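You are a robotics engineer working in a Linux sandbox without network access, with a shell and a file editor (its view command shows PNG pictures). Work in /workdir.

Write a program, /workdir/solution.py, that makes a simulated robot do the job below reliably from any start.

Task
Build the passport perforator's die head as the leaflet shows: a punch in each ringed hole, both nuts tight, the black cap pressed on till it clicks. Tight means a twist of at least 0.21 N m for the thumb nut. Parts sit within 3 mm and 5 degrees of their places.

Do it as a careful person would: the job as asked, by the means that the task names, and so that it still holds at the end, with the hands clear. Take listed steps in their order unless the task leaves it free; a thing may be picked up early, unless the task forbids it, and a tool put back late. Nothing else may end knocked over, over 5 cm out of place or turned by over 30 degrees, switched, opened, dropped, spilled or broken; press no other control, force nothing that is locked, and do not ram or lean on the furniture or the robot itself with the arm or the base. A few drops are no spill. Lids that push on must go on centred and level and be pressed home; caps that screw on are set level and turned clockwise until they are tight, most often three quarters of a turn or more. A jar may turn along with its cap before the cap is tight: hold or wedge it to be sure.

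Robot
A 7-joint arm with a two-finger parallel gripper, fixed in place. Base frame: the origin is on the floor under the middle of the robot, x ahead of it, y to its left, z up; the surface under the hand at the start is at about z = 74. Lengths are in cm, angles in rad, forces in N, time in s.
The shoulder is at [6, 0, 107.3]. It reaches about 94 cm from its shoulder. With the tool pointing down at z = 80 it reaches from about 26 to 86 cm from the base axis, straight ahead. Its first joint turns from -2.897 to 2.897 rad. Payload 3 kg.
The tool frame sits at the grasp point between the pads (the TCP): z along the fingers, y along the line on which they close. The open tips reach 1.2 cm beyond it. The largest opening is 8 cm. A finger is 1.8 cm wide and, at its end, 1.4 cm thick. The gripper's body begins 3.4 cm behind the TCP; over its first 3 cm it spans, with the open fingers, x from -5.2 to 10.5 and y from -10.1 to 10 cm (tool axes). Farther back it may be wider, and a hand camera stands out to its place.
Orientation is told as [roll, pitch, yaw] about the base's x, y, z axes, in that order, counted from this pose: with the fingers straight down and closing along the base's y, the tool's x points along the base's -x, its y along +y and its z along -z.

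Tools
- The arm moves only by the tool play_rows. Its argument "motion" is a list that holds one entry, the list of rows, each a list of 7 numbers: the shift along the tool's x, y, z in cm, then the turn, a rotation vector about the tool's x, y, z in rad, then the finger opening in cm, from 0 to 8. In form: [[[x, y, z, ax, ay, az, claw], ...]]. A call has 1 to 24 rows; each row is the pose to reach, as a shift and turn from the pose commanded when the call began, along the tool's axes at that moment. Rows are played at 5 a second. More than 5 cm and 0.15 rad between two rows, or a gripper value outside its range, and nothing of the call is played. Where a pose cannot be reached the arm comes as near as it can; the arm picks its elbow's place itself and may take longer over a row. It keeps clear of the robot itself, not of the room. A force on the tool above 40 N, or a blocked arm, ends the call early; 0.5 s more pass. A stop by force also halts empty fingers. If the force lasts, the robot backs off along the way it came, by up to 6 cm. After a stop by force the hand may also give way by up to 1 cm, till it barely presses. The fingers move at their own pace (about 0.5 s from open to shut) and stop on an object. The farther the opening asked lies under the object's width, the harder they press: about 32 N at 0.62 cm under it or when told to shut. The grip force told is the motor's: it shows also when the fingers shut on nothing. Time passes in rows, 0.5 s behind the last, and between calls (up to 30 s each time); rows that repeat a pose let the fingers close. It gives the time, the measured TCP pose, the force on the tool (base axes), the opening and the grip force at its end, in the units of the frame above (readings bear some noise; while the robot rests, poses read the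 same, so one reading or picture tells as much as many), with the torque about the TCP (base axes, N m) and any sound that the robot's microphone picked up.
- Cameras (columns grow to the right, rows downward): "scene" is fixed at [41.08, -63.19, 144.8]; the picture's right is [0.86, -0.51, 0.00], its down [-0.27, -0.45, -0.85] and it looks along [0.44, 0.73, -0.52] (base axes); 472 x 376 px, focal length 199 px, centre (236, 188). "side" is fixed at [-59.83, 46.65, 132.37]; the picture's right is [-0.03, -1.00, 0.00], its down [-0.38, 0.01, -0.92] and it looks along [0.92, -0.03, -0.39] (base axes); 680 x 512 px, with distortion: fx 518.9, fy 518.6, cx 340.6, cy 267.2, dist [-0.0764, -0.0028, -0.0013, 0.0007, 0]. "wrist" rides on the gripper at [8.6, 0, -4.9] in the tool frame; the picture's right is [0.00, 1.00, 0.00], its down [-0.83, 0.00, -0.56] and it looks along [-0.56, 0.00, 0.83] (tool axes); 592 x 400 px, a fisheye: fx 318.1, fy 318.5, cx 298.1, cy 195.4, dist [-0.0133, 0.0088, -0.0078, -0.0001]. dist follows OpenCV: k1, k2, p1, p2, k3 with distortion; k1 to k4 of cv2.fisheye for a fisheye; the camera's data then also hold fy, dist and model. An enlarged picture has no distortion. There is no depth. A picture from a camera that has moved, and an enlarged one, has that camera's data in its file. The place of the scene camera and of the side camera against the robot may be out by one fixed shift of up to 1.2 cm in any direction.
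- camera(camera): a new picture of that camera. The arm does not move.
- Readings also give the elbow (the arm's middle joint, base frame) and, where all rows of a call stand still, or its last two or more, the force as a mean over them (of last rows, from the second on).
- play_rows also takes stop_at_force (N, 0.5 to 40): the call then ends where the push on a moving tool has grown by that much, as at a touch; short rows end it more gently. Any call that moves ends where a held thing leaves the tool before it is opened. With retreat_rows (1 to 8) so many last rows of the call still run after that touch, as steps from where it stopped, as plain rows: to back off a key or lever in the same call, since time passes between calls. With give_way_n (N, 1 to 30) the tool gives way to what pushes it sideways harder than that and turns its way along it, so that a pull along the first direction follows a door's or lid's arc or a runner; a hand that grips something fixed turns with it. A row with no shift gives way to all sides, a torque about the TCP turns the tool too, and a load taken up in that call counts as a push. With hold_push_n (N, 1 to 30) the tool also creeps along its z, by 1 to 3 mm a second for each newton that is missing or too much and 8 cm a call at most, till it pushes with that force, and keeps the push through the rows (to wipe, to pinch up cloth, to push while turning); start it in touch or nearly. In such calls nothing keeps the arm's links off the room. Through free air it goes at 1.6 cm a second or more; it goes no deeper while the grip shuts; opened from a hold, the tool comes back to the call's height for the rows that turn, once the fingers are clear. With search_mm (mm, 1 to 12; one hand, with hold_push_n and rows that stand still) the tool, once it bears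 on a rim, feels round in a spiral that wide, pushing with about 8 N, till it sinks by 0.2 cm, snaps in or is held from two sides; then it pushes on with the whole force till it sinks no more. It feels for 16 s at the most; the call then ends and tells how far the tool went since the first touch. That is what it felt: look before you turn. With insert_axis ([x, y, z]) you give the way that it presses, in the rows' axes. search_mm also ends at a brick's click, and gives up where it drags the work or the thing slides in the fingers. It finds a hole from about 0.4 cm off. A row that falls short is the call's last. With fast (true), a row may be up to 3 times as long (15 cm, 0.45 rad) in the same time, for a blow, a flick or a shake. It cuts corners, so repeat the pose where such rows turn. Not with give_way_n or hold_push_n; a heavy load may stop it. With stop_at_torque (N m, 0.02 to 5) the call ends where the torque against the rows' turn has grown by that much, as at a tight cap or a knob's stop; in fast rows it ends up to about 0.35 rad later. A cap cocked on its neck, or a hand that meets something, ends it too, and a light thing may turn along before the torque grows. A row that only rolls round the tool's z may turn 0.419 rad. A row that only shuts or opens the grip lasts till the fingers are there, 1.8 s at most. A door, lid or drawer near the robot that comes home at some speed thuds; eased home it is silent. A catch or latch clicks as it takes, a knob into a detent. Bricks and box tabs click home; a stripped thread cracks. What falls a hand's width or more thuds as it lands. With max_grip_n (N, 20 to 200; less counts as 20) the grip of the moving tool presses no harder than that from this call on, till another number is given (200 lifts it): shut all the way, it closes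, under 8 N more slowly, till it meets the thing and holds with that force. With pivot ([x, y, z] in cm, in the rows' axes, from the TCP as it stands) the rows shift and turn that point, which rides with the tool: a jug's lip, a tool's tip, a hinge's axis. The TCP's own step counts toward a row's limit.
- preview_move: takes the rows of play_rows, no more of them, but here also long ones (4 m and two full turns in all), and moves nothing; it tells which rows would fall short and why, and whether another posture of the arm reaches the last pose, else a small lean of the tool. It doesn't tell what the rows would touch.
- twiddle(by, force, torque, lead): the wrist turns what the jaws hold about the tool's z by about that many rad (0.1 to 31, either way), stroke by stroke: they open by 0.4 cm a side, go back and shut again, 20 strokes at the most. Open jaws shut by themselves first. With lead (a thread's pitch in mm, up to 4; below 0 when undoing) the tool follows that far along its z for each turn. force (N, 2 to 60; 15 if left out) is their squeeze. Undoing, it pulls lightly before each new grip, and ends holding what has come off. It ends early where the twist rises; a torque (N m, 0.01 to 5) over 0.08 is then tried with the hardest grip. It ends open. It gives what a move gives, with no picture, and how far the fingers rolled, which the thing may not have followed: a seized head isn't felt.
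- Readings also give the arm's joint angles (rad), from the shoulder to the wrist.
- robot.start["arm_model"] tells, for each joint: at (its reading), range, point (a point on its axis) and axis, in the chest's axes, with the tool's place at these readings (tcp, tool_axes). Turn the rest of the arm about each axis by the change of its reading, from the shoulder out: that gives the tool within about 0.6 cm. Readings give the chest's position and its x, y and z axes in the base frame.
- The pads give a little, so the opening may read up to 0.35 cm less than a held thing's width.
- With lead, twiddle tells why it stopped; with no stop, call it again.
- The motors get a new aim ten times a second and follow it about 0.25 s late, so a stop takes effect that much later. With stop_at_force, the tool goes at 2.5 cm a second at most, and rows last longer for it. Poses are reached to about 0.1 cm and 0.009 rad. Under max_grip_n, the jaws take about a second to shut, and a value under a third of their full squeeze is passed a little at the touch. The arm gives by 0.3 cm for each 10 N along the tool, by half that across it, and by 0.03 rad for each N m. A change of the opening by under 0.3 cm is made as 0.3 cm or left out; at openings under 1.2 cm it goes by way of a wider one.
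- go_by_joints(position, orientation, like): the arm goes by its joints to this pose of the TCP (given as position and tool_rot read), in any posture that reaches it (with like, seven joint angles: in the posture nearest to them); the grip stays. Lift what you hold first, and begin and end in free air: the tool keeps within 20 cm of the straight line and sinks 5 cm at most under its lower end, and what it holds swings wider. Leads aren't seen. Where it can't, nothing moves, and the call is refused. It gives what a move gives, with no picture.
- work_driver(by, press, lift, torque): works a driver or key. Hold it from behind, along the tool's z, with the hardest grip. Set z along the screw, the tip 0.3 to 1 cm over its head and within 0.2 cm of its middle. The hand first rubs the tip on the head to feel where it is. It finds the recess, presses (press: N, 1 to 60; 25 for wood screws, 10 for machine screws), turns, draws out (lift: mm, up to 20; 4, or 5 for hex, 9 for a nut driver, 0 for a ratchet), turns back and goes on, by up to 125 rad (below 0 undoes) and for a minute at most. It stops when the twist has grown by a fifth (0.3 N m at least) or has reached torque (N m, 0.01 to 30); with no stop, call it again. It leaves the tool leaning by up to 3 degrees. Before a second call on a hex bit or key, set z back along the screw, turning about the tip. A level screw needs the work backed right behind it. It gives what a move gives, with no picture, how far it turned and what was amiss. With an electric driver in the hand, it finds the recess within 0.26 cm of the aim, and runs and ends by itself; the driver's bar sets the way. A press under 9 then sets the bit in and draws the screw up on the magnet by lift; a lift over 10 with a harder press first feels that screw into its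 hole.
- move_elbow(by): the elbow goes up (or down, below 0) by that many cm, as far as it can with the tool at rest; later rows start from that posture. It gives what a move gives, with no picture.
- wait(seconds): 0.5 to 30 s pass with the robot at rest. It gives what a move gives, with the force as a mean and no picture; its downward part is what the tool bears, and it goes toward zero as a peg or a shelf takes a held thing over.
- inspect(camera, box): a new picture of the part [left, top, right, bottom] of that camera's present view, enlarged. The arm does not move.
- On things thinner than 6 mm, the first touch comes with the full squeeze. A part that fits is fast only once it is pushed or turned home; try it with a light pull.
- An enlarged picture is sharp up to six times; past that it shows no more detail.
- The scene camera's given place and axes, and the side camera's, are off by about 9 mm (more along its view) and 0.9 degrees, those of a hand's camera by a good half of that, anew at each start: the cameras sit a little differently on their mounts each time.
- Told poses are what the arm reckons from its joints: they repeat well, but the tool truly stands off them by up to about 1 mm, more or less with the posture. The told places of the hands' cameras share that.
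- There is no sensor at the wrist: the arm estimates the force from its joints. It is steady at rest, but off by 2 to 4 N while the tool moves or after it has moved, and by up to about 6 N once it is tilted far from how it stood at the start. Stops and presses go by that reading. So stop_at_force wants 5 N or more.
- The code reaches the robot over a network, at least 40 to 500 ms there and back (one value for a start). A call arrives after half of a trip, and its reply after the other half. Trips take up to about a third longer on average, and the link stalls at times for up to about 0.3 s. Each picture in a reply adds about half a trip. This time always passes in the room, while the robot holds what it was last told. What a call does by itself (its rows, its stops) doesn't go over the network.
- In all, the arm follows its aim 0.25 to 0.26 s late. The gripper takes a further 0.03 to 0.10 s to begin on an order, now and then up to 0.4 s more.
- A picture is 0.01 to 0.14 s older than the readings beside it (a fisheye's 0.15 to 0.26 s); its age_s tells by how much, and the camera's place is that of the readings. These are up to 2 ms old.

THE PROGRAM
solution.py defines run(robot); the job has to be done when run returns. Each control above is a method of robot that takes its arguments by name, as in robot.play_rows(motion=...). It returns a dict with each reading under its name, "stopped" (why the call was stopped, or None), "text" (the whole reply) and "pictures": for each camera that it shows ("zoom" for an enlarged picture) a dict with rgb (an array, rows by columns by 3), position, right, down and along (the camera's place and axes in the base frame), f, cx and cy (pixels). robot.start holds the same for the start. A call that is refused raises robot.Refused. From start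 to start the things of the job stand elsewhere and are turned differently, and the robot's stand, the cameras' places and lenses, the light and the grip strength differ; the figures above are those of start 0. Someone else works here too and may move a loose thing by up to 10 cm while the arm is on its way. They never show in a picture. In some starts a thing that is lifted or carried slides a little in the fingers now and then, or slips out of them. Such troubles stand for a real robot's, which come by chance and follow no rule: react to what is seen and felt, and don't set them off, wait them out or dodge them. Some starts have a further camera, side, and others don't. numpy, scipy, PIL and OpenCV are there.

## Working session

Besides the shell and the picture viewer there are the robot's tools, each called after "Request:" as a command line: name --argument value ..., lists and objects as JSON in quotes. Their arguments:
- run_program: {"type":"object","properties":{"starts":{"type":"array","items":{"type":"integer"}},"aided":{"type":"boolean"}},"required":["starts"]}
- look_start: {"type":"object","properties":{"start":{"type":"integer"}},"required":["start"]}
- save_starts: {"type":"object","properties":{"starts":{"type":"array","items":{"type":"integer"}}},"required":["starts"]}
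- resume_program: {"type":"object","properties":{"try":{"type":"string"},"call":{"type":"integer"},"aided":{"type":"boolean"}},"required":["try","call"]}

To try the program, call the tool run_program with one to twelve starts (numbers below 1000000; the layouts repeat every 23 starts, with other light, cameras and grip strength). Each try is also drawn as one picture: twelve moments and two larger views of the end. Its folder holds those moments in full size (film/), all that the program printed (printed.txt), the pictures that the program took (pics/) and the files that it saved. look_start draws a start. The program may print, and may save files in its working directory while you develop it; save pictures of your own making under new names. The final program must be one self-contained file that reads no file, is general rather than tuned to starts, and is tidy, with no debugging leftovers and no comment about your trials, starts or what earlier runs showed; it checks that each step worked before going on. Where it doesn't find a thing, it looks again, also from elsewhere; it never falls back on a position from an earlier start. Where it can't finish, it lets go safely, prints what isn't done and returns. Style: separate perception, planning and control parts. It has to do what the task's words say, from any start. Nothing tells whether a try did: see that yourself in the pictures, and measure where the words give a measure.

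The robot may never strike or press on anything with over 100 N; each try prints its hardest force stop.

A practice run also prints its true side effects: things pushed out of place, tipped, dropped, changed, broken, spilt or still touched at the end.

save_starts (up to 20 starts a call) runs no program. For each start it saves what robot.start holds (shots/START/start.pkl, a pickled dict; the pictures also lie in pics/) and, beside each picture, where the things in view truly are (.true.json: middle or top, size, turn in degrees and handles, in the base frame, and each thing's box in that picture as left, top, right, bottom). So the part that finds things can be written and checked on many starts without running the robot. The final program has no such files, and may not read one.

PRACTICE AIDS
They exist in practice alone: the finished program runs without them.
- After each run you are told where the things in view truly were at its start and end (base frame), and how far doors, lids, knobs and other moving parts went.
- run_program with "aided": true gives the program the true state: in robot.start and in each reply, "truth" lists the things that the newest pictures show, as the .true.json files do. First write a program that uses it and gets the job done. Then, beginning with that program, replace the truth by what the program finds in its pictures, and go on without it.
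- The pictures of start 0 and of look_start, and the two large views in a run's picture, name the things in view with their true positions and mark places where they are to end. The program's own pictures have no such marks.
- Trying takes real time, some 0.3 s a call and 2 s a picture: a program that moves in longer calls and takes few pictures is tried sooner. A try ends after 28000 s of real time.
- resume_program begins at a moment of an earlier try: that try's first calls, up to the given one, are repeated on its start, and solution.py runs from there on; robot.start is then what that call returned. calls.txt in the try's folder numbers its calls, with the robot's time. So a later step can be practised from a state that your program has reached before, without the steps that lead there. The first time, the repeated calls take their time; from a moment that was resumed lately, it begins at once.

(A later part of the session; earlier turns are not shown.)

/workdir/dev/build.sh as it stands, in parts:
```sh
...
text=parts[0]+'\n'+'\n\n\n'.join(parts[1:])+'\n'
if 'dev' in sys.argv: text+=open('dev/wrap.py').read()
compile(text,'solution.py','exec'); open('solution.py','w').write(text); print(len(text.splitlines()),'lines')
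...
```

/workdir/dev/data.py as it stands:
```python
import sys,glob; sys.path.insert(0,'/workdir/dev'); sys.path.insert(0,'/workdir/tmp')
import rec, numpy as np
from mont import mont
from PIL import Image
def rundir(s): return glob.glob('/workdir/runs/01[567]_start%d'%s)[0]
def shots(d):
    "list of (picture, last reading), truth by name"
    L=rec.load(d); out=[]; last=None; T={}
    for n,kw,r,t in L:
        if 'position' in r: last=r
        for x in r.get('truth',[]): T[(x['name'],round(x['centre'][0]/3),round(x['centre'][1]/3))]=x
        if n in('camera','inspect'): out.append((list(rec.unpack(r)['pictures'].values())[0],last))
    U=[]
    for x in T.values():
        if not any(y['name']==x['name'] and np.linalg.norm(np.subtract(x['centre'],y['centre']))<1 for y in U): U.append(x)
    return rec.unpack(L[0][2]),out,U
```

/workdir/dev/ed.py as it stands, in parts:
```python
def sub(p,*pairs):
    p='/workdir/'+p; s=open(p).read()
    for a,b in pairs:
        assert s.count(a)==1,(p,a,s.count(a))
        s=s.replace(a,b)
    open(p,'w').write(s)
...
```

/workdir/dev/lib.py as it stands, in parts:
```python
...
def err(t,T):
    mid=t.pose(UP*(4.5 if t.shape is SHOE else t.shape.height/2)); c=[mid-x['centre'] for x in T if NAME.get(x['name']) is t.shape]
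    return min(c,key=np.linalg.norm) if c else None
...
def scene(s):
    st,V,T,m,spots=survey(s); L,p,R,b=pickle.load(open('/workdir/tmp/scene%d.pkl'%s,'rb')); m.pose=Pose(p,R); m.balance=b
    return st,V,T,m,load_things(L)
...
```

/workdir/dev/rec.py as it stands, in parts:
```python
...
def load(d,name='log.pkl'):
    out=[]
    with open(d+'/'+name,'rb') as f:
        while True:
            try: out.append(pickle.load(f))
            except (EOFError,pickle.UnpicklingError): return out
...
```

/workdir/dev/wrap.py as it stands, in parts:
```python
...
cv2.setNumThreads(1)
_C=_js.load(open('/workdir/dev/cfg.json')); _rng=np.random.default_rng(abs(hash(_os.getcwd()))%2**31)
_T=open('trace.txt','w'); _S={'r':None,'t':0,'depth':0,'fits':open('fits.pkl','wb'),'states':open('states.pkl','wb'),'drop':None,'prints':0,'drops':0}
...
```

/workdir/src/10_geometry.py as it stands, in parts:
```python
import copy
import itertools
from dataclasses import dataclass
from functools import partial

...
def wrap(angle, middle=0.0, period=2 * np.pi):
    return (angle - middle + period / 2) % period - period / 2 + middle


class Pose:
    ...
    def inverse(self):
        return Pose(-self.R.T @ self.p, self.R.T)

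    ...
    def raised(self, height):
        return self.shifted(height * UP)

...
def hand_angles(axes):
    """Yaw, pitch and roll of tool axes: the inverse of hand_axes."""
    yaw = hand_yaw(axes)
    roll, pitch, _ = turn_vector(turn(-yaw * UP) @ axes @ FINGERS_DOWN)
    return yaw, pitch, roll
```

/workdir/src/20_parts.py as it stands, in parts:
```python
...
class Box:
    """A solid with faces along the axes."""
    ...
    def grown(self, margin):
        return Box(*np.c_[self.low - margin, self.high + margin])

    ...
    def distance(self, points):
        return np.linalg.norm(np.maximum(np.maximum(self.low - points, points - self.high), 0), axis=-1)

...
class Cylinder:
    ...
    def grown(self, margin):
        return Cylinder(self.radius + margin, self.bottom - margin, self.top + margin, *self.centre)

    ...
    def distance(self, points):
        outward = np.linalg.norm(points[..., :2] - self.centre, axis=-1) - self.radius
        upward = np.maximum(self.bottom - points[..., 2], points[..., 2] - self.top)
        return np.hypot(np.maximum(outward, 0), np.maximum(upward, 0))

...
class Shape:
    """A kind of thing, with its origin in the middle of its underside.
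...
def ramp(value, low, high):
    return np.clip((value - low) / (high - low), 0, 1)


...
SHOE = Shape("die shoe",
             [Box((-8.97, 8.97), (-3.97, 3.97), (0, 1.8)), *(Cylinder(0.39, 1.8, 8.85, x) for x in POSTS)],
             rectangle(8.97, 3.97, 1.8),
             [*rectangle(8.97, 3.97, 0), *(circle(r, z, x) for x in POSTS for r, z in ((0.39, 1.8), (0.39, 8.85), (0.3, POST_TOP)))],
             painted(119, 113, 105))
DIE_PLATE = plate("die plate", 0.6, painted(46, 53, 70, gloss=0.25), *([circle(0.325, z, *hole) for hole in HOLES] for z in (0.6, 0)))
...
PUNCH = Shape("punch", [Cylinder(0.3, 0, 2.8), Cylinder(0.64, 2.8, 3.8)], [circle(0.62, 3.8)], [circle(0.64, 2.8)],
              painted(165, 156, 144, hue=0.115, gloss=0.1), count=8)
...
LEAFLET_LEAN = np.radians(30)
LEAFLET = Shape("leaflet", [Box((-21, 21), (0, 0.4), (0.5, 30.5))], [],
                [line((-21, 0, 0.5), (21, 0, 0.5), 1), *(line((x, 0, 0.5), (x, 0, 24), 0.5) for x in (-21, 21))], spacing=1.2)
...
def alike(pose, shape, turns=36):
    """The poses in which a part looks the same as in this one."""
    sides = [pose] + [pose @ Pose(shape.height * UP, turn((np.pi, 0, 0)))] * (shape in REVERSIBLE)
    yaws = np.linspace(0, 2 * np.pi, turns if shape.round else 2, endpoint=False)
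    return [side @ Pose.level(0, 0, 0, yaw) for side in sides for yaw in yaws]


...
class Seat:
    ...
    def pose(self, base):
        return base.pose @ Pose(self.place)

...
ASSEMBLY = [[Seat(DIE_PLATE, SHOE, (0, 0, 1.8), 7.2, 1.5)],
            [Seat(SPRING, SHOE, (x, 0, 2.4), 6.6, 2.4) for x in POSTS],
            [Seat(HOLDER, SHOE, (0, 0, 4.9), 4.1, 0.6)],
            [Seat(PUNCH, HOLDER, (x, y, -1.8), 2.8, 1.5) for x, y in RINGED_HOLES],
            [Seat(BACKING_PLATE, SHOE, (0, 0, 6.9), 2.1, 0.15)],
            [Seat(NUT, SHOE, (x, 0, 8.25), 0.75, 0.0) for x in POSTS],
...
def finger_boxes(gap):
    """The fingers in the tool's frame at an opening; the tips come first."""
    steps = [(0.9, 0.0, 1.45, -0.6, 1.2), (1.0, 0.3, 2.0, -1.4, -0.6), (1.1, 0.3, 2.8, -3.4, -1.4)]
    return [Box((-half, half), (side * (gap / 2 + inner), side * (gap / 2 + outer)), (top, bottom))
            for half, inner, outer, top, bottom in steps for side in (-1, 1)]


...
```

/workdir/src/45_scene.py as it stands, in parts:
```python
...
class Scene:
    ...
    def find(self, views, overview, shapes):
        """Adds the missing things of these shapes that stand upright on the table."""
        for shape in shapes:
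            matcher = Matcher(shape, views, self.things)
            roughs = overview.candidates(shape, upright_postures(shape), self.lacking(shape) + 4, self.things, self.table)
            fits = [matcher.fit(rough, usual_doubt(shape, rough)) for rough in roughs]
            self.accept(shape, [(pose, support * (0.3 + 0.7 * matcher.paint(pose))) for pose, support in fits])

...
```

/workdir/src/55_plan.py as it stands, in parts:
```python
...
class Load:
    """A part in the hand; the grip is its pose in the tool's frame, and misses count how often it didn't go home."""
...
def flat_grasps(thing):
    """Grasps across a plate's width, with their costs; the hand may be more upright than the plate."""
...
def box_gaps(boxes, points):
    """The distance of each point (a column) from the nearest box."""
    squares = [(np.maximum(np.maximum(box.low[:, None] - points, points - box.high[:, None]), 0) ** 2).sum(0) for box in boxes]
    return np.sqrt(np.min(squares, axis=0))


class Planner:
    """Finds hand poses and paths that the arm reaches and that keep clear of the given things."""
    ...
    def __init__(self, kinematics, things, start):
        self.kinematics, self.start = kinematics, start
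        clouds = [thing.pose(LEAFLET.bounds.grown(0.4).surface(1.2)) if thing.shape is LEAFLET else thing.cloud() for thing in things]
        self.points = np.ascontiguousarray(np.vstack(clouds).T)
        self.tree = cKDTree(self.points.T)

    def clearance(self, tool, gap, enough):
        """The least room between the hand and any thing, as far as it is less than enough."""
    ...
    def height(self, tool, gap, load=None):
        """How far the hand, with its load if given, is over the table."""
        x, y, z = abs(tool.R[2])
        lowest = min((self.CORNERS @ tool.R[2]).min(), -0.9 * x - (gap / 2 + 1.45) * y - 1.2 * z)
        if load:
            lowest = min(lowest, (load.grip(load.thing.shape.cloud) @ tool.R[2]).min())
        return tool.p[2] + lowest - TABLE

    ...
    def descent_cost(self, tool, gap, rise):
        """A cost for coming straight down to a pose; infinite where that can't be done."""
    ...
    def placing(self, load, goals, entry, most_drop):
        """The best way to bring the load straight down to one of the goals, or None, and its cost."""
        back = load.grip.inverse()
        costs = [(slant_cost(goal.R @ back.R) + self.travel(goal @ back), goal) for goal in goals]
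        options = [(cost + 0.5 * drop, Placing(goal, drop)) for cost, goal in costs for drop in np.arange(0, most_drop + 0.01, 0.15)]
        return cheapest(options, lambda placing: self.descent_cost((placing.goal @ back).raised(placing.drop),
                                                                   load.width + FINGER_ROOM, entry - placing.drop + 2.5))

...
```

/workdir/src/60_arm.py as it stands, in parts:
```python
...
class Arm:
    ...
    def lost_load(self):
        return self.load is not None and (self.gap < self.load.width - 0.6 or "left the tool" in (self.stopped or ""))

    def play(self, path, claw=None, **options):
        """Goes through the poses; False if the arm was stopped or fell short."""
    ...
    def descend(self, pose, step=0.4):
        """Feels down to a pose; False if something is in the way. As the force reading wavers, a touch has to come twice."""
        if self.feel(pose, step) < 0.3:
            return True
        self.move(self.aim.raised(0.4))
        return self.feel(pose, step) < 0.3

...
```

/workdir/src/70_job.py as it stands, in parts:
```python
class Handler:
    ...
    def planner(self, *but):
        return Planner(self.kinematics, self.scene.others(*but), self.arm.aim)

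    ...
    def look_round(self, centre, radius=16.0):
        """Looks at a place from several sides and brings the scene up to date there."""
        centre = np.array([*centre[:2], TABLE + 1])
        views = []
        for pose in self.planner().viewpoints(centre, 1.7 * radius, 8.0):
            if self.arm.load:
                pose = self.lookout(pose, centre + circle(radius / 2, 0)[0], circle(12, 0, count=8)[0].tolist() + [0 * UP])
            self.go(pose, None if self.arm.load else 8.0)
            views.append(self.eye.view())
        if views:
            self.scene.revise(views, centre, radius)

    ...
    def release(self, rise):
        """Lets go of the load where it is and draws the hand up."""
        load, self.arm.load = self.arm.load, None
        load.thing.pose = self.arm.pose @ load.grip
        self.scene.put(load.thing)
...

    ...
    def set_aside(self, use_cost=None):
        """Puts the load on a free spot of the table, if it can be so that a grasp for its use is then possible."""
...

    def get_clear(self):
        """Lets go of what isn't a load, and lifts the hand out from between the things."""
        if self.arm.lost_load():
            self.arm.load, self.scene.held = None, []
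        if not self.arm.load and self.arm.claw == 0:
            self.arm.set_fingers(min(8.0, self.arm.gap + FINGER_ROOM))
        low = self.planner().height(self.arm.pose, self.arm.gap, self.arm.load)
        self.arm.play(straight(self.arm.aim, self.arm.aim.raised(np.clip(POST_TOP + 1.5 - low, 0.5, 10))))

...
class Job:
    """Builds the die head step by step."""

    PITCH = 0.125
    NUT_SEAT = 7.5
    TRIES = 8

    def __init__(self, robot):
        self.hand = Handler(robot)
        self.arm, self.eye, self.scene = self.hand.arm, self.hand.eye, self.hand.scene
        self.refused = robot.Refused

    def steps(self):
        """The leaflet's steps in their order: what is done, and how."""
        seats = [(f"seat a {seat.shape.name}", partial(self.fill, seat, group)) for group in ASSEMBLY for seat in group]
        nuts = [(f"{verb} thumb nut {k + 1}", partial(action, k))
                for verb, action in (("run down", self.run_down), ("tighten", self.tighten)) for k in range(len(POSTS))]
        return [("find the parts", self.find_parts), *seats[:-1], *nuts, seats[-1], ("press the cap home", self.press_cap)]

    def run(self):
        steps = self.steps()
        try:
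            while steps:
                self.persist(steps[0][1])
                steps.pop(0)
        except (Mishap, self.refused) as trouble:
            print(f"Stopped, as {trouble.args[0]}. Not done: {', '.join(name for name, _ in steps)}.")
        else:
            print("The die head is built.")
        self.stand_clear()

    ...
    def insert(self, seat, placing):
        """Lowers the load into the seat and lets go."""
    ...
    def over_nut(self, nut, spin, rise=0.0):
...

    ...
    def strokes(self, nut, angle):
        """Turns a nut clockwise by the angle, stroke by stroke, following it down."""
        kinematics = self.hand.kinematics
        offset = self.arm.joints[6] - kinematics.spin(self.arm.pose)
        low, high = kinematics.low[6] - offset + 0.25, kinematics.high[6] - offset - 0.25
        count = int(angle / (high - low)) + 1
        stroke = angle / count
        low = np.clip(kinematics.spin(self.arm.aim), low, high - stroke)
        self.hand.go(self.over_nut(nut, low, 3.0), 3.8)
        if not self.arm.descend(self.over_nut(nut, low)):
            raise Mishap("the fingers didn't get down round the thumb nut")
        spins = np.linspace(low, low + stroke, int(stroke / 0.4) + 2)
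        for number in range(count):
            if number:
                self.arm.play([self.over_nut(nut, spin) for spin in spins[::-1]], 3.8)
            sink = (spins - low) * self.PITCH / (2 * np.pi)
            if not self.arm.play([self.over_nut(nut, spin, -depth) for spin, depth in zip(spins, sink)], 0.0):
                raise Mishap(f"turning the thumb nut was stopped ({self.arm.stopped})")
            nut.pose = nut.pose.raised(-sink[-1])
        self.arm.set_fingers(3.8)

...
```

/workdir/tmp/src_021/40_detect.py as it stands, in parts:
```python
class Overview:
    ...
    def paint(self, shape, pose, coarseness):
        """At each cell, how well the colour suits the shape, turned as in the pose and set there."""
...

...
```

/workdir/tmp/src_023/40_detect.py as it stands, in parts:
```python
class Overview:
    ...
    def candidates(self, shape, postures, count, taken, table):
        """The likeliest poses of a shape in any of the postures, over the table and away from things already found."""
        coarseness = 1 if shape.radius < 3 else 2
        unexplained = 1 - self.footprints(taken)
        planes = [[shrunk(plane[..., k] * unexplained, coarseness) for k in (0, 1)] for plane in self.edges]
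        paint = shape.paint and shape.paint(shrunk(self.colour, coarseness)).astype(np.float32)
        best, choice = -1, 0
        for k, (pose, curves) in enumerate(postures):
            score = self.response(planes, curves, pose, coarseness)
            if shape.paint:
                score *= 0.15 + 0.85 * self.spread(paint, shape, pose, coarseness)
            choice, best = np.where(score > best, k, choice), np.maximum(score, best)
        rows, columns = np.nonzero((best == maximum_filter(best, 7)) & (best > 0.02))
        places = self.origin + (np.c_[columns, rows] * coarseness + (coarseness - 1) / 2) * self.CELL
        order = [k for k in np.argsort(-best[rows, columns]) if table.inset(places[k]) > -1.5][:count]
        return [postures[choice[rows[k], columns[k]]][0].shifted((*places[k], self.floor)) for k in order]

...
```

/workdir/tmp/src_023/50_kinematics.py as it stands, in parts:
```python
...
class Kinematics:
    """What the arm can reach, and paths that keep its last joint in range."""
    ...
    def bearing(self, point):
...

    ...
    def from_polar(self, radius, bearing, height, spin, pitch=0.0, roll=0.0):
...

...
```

View /workdir/tmp/a.png

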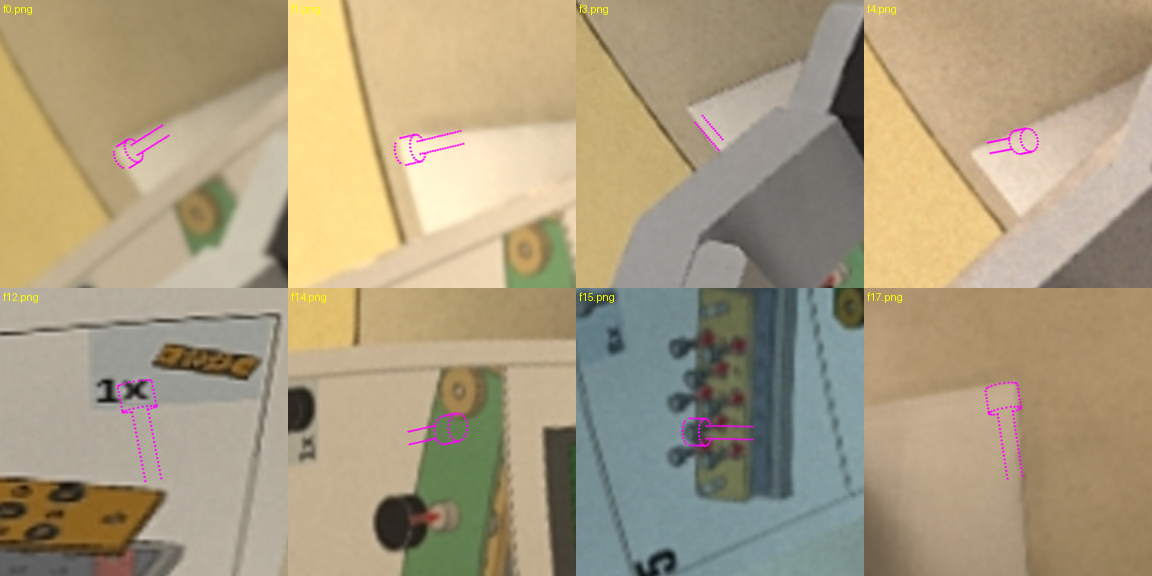

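```bash
cd /workdir && cat dev/ed.py && python - <<'E'
import sys; sys.path.insert(0,'dev')
from ed import *
sub('src/20_parts.py','LEAFLET = Shape("leaflet", [Box((-21, 21), (0, 0.4), (0.5, 30.5))], [],','LEAFLET = Shape("leaflet", [Box((-21, 21), (0, 0.4), (0.5, 30.5)), Box((-21, 21), (0.4, 17), (2, 11))], [],')
sub('src/55_plan.py','LEAFLET.bounds.grown(0.4)','LEAFLET.solids[0].grown(0.4)')
sub('src/40_detect.py','''            if shape.paint:
                score *=''','''            too_thin = shape is PUNCH and pose.tilt < 0.5
            if shape.paint and not too_thin:
                score *=''')
sub('src/45_scene.py','support * (0.3 + 0.7 * matcher.paint(pose)))','support * ramp(matcher.paint(pose), -0.25, 0.6))')
E
export OMP_NUM_THREADS=1 OPENBLAS_NUM_THREADS=1; (python tmp/t10.py 0 1 2 3 4 5 6 7 8 9 10 11 > tmp/o1 2>&1 &  python tmp/t10.py 12 13 14 15 16 17 18 19 20 21 22 > tmp/o2 2>&1; wait); cat tmp/o1 tmp/o2
```

```text
def sub(p,*pairs):
    p='/workdir/'+p; s=open(p).read()
    for a,b in pairs:
        assert s.count(a)==1,(p,a,s.count(a))
        s=s.replace(a,b)
    open(p,'w').write(s)
def between(p,a,b,new):
    "replaces from the start of a up to (not including) b; b=None: to the end"
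    p='/workdir/'+p; s=open(p).read(); assert s.count(a)==1,(p,a,s.count(a)); i=s.index(a); j=len(s) if b is None else s.index(b,i+1)
    open(p,'w').write(s[:i]+new+s[j:])
Still running in the background as job /tmp/bash_jobs.1000/a4e2221cf5ff (pid 7629).Traceback (most recent call last):
  File "<stdin>", line 3, in <module>
  File "/workdir/dev/ed.py", line 3, in sub
    for a,b in pairs:
        ^^^
ValueError: too many values to unpack (expected 2)
```

```bash
cd /workdir && kill -- -$(cat /tmp/bash_jobs.1000/a4e2221cf5ff/pid) 2>/dev/null; python - <<'E'
import sys; sys.path.insert(0,'dev')
from ed import *
sub('src/20_parts.py',('LEAFLET = Shape("leaflet", [Box((-21, 21), (0, 0.4), (0.5, 30.5))], [],','LEAFLET = Shape("leaflet", [Box((-21, 21), (0, 0.4), (0.5, 30.5)), Box((-21, 21), (0.4, 17), (2, 11))], [],'))
sub('src/55_plan.py',('LEAFLET.bounds.grown(0.4)','LEAFLET.solids[0].grown(0.4)'))
sub('src/40_detect.py',('''            if shape.paint:
                score *=''','''            too_thin = shape is PUNCH and pose.tilt < 0.5
            if shape.paint and not too_thin:
                score *='''))
sub('src/45_scene.py',('support * (0.3 + 0.7 * matcher.paint(pose)))','support * ramp(matcher.paint(pose), -0.25, 0.6))'))
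print('edited')
E
export OMP_NUM_THREADS=1 OPENBLAS_NUM_THREADS=1; (timeout 560 python tmp/t10.py 0 1 2 3 4 5 6 7 8 9 10 11 > tmp/o1 2>&1 & timeout 560 python tmp/t10.py 12 13 14 15 16 17 18 19 20 21 22 > tmp/o2 2>&1; wait); cat tmp/o1 tmp/o2
```

```text
edited
== 0 20 45s inset 5.9 missing []
== 1 20 43s inset 5.4 missing []
== 2 20 46s inset 8.6 missing []
== 3 20 44s inset 11.9 missing [] plate rest(1.2 t0.00)
== 4 20 47s inset 5.7 missing []
== 5 20 44s inset 6.0 missing []
== 6 20 43s inset 6.9 missing []
== 7 20 45s inset 8.0 missing []
== 8 20 45s inset 9.3 missing []
== 9 20 45s inset 6.2 missing []
== 10 20 44s inset 9.1 missing [] punch(0.3 t0.00)
== 11 20 46s inset 8.6 missing []
== 12 20 44s inset 3.4 missing []
== 13 20 44s inset 7.0 missing []
== 14 20 40s inset 9.0 missing [] backing plate(0.4 t0.03)
== 15 20 45s inset 6.6 missing []
== 16 20 47s inset 5.9 missing []
== 17 20 44s inset 9.8 missing []
== 18 20 44s inset 7.8 missing []
== 19 20 44s inset 4.0 missing []
== 20 20 45s inset 5.2 missing []
== 21 20 44s inset 4.8 missing []
== 22 20 45s inset 9.9 missing [] thumb nut(0.4 t0.00)
```

```bash
cd /workdir && export OMP_NUM_THREADS=1 OPENBLAS_NUM_THREADS=1; (timeout 560 python tmp/p1.py 0 1 2 3 4 5 6 7 8 9 10 11 > tmp/o1 2>&1 & timeout 560 python tmp/p1.py 12 13 14 15 16 17 18 19 20 21 22 > tmp/o2 2>&1; wait); cat tmp/o1 tmp/o2
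```

```text
0 | 44s | punch holder c1.0 tilt0.20 sq0.00 p-0.00 d0.00 0s | punch c3.4 tilt0.00 sq0.00 p0.39 d0.60 9s | backing plate c4.2 tilt0.13 sq0.00 p0.39 d0.00 17s
1 | 48s | die plate c5.0 tilt0.29 sq0.19 p0.00 d1.50 18s | punch c3.1 tilt0.00 sq0.00 p0.39 d1.20 11s
2 | 22s | die plate c2.9 tilt0.11 sq0.00 p-0.00 d0.45 8s
3 | 32s | die plate c2.0 tilt0.28 sq0.00 p0.00 d0.45 1s | punch c4.5 tilt0.00 sq0.00 p0.52 d1.20 8s
4 | 19s
5 | 31s | spring c2.6 tilt0.00 sq0.00 p0.26 d1.50 9s | backing plate c1.4 tilt0.11 sq0.00 p-0.00 d0.00 0s
6 | 44s | die plate c6.1 tilt0.27 sq0.22 p-0.00 d1.50 12s | spring c3.3 tilt0.00 sq0.00 p0.39 d1.50 14s | backing plate c4.0 tilt0.18 sq0.05 p0.45 d0.00 7s
7 | 28s | die plate c2.0 tilt0.15 sq0.00 p0.00 d0.45 1s | punch c3.8 tilt0.00 sq0.00 p0.52 d1.20 11s | backing plate c1.1 tilt0.12 sq0.00 p0.00 d0.00 1s
8 | 32s | die plate:NOGRASP | punch c6.8 tilt0.00 sq0.00 p-0.65 d0.90 6s | backing plate c1.2 tilt0.14 sq0.00 p-0.00 d0.00 1s
9 | 33s | die plate:NOGRASP | spring c3.1 tilt0.00 sq0.00 p0.39 d1.50 10s
10 | 26s
11 | 22s | backing plate c1.3 tilt0.11 sq0.00 p-0.00 d0.00 1s | cap c7.8 tilt0.00 sq0.00 p0.65 d0.00 3s
12 | 51s | die plate c3.0 tilt0.15 sq0.00 p-0.00 d0.45 11s | punch c2.6 tilt0.00 sq0.00 p0.26 d0.90 12s | backing plate c4.8 tilt0.28 sq0.00 p0.65 d0.00 10s
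13 | 44s | die plate c3.4 tilt0.28 sq0.05 p0.00 d0.60 15s | spring c2.7 tilt0.00 sq0.00 p-0.13 d0.90 9s
14 | 44s | die plate c2.5 tilt0.13 sq0.00 p-0.00 d0.45 4s | punch c2.7 tilt0.00 sq0.00 p0.26 d1.05 8s | punch c4.4 tilt0.00 sq0.00 p-0.39 d0.75 8s | backing plate c5.5 tilt0.03 sq0.00 p0.65 d0.00 7s
15 | 20s | backing plate c1.4 tilt0.22 sq0.00 p0.00 d0.00 1s
16 | 21s | backing plate c1.8 tilt0.13 sq0.00 p0.13 d0.00 3s
17 | 22s | die plate c2.7 tilt0.16 sq0.00 p-0.00 d0.30 5s | backing plate c1.6 tilt0.13 sq0.00 p0.00 d0.00 1s
18 | 31s | backing plate c3.7 tilt0.03 sq0.00 p0.30 d0.00 9s
19 | 35s | backing plate c4.2 tilt0.13 sq0.00 p0.39 d0.00 14s
20 | 29s | thumb nut c4.1 tilt0.00 sq0.00 p0.52 d0.00 11s
21 | 26s | die plate c7.1 tilt0.29 sq0.19 p-0.00 d1.50 5s
22 | 45s | die plate c5.1 tilt0.27 sq0.16 p-0.00 d1.35 16s | punch c3.3 tilt0.00 sq0.00 p0.39 d1.20 11s | backing plate c1.7 tilt0.23 sq0.00 p-0.00 d0.00 1s
```

```bash
cd /workdir && cat tmp/p4.py; cat > tmp/p5.py <<'E'
"why no die plate grasp"
import sys; sys.path.insert(0,'/workdir/dev')
from lib import *
from collections import Counter
s=int(sys.argv[1]); st,V,T,m,K=scene(s); k=Kinematics(st); here=k.from_polar(60,k.bearing(K[0].pose.p),104,-3,.4)
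seat=ASSEMBLY[0][0]; th=next(t for t in K if t.shape is DIE_PLATE); base=next(t for t in K if t.shape is SHOE)
P=Planner(k,[t for t in K if t is not th],here); C=Counter(); print(th.pose.p,th.pose.R[2],err(th,T))
print([(o.shape.name,np.round(th.pose.inverse()(o.middle),1)) for o in K if o is not th and o.pose.distance(th.pose)<o.shape.radius+12])
ok=[]
for c,g in flat_grasps(th):
    gap=g.width+1
    if P.height(g.tool,gap)<.04: C['table']+=1; continue
    if P.clearance(g.tool,gap,.8)<.06: C['clear']+=1; continue
    if P.descent_cost(g.tool,gap,6)==np.inf: C['descent']+=1; continue
    grip=g.tool.inverse()@th.pose
    passed=np.vstack([grip(th.shape.cloud)-l*g.tool.R[2] for l in (0,.7,1.4)])
    if box_gaps(finger_boxes(gap)[:2]+P.BODY[:4],passed.T).min()<=.12: C['fits']+=1; continue
    ok.append((c,g,grip))
print(C,len(ok))
for c,g,grip in sorted(ok,key=lambda x:x[0])[:12]:
    r=[P.placing(Load(th,grip,g.width),alike(seat.pose(base),seat.shape),seat.entry,d)[0] for d in (1.5,2.5,4)]
    print('%.1f'%c,np.array(hand_angles(g.tool.R)),grip.p,[x and round(x.drop,2) for x in r])
E
OMP_NUM_THREADS=1 python tmp/p5.py 8
```

```text
import sys; sys.path.insert(0,'/workdir/dev')
from lib import *
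from collections import Counter
for run in sys.argv[1:]:
    d='/workdir/runs/'+run; L=rec.load(d); st=L[0][2]; k=Kinematics(st); S=rec.load(d,'states.pkl')[1]
    K=load_things(S['things']); th=next(t for t in K if t.shape is DIE_PLATE); shoe=K[0]
    print(run,'plate',th.pose.p,turn_vector(th.pose.R),'zcol',th.pose.R[2],'low',th.cloud()[:,2].min()); 
    for t in K:
        if t.pose.distance(th.pose)<25: print('  ',t.shape.name,(th.pose.inverse()@t.pose).p)
    P=Planner(k,[t for t in K if t is not th],Pose(*S['aim'])); C=Counter(); seat=ASSEMBLY[0][0]
    for c,g in grasps(th):
        gap=g.width+1; grip=g.tool.inverse()@th.pose
        if P.height(g.tool,gap)<.04: C['height']+=1
        elif P.clearance(g.tool,gap,.8)<.06: C['clear']+=1
        elif P.descent_cost(g.tool,gap,6)==np.inf: C['descent']+=1
        elif box_gaps(finger_boxes(gap)[:2]+P.BODY[:4],grip(th.shape.cloud).T).min()<=.12: C['fits']+=1
        else: C['ok']+=1
    print(C)
[19.711 45.193 74.883] [-0.003 -0.336  0.942] [ 0.011 -0.    -0.034]
[('punch holder', array([14.7, -7.9, -1.7])), ('plate rest', array([14.7, -7.5, -2.8]))]
Counter({'table': 12459, 'clear': 577, 'descent': 246, 'fits': 99}) 875
2.6 [ 1.51   0.003 -0.   ] [ 0.    -0.131  0.366] [None, None, np.float64(3.0)]
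2.6 [-1.632 -0.003  0.   ] [0.    0.131 0.366] [None, None, np.float64(3.0)]
2.7 [ 1.51   0.003 -0.   ] [-0.5   -0.131  0.366] [None, np.float64(2.4), np.float64(2.85)]
2.7 [ 1.51   0.003 -0.   ] [ 0.5   -0.131  0.366] [None, None, np.float64(3.0)]
2.7 [-1.632 -0.003  0.   ] [0.5   0.131 0.366] [None, None, np.float64(3.0)]
2.7 [-1.632 -0.003  0.   ] [-0.5    0.131  0.366] [None, np.float64(2.4), np.float64(2.85)]
2.8 [ 1.51   0.003 -0.   ] [-1.    -0.131  0.366] [None, np.float64(2.4), np.float64(2.85)]
2.8 [ 1.51   0.003 -0.   ] [ 1.    -0.131  0.366] [None, None, np.float64(3.0)]
2.8 [-1.632 -0.003  0.   ] [1.    0.131 0.366] [None, None, np.float64(3.0)]
2.8 [-1.632 -0.003  0.   ] [-1.     0.131  0.366] [None, np.float64(2.4), np.float64(2.85)]
2.8 [ 1.51   0.003 -0.049] [ 0.    -0.182  0.602] [None, np.float64(2.4), np.float64(2.7)]
2.8 [-1.632 -0.003  0.049] [0.    0.182 0.602] [None, np.float64(2.4), np.float64(2.7)]
```

```bash
cd /workdir && grep -l -i "crack" runs/*/printed.txt runs/*/calls.txt 2>/dev/null | head; python - <<'E'
import sys; sys.path.insert(0,'dev')
from ed import *
sub('src/70_job.py',
('''    def get_clear(self):
''','''    def let_go(self):
        """Sets the load on a free spot or, failing that, on whatever is under it."""
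        try:
            self.set_aside()
        except Mishap:
            if self.arm.load and not self.arm.lost_load():
                height = self.planner().height(self.arm.pose, self.arm.gap, self.arm.load)
                self.arm.descend(self.arm.aim.raised(0.1 - height))
                self.release(Planner.HOVER)

    def get_clear(self):
'''),
('''            if self.arm.load:
                self.hand.set_aside()
            self.arm.move''','''            if self.arm.load:
                self.hand.let_go()
            self.arm.move'''),
('''            print(f"Stopped, as {trouble.args[0]}. Not done: {', '.join(name for name, _ in steps)}.")
''','''            left = Counter(name for name, _ in steps)
            print(f"Stopped, as {trouble.args[0]}. Not done:", ", ".join(f"{name} ({count}x)" for name, count in left.items()))
'''),
('''        nuts = [(f"{verb} thumb nut {k + 1}", partial(action, k))''','''        nuts = [(f"{verb} a thumb nut", partial(action, k))'''),
('''    NUT_SEAT = 7.5
''','''    NUT_GRIP = 30
'''),
('''            if not self.arm.play([self.over_nut(nut, spin, -depth) for spin, depth in zip(spins, sink)], 0.0):
''','''            path = [self.over_nut(nut, spin, -depth) for spin, depth in zip(spins, sink)]
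            if not self.arm.play(path, 0.0, max_grip_n=self.NUT_GRIP):
'''))
sub('src/10_geometry.py',('import itertools\n','import itertools\nfrom collections import Counter\n'))
sub('dev/wrap.py',("_C=_js.load(open('/workdir/dev/cfg.json'));","_C=_js.load(open('/workdir/dev/cfg.json')); _C={**_C,**_C.get(_os.getcwd().split('start')[-1],{})};"))
E
grep -n "NUT_SEAT" src/*; cat dev/sum.sh dev/tr.sh
cat > dev/cfg.json <<'E'
{"drop":{},"range":[0,1.2],
 "1":{"stop":5},"6":{"stop":5},"8":{},"10":{"drop":{"thumb nut":0.6,"cap":0.8},"most":3},"21":{"drop":{"spring":0.8},"stop":5},
 "22":{"drop":{"thumb nut":0.5,"cap":0.8},"most":2},
 "7":{"drop":{"punch":0.4},"stop":14,"most":3},"11":{"drop":{"spring":0.8,"punch":0.3},"stop":14,"most":3},
 "12":{"drop":{"die plate":1,"punch holder":1,"backing plate":1},"range":[0.55,1.1],"stop":14},
 "15":{"drop":{"punch":0.4,"backing plate":1},"range":[0.55,1.1],"stop":14,"most":4}}
E
dev/build.sh dev
```

```text
#!/bin/bash
# sum.sh prefix [width]: the notable lines of each try
for r in /workdir/runs/$1*; do echo "== $(basename $r) $(tail -n2 $r/printed.txt | cut -c1-110 | tr '\n' ' ')"; grep -E "MISHAP|DROP|revised|truth \[|set_aside|search_table|find_stack" $r/trace.txt | grep -v "on purpose" | sed -e 's/  */ /g' -e 's/\[ /[/g' -e 's/ \]/]/g' -e 's/ | missing \[\]//' -e 's/revised: gone | //' -e 's/^ *\([0-9]*\) [0-9.]* /\1 /' | cut -c1-${2:-170}; done
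#!/bin/bash
# tr.sh run from to [width]
cut -c1-${4:-175} /workdir/runs/$1/trace.txt | awk -v a=$2 -v b=$3 '$1>=a && $1<=b' | sed -e 's/  */ /g' -e 's/\[ /[/g' -e 's/ \]/]/g' -e 's/-0\. /0 /g' -e 's/0\. /0 /g' -e 's/-0\.\]/0]/g' -e 's/0\.\]/0]/g' -e 's/\([^0-9]\)0\./\1./g'
2167 lines
```

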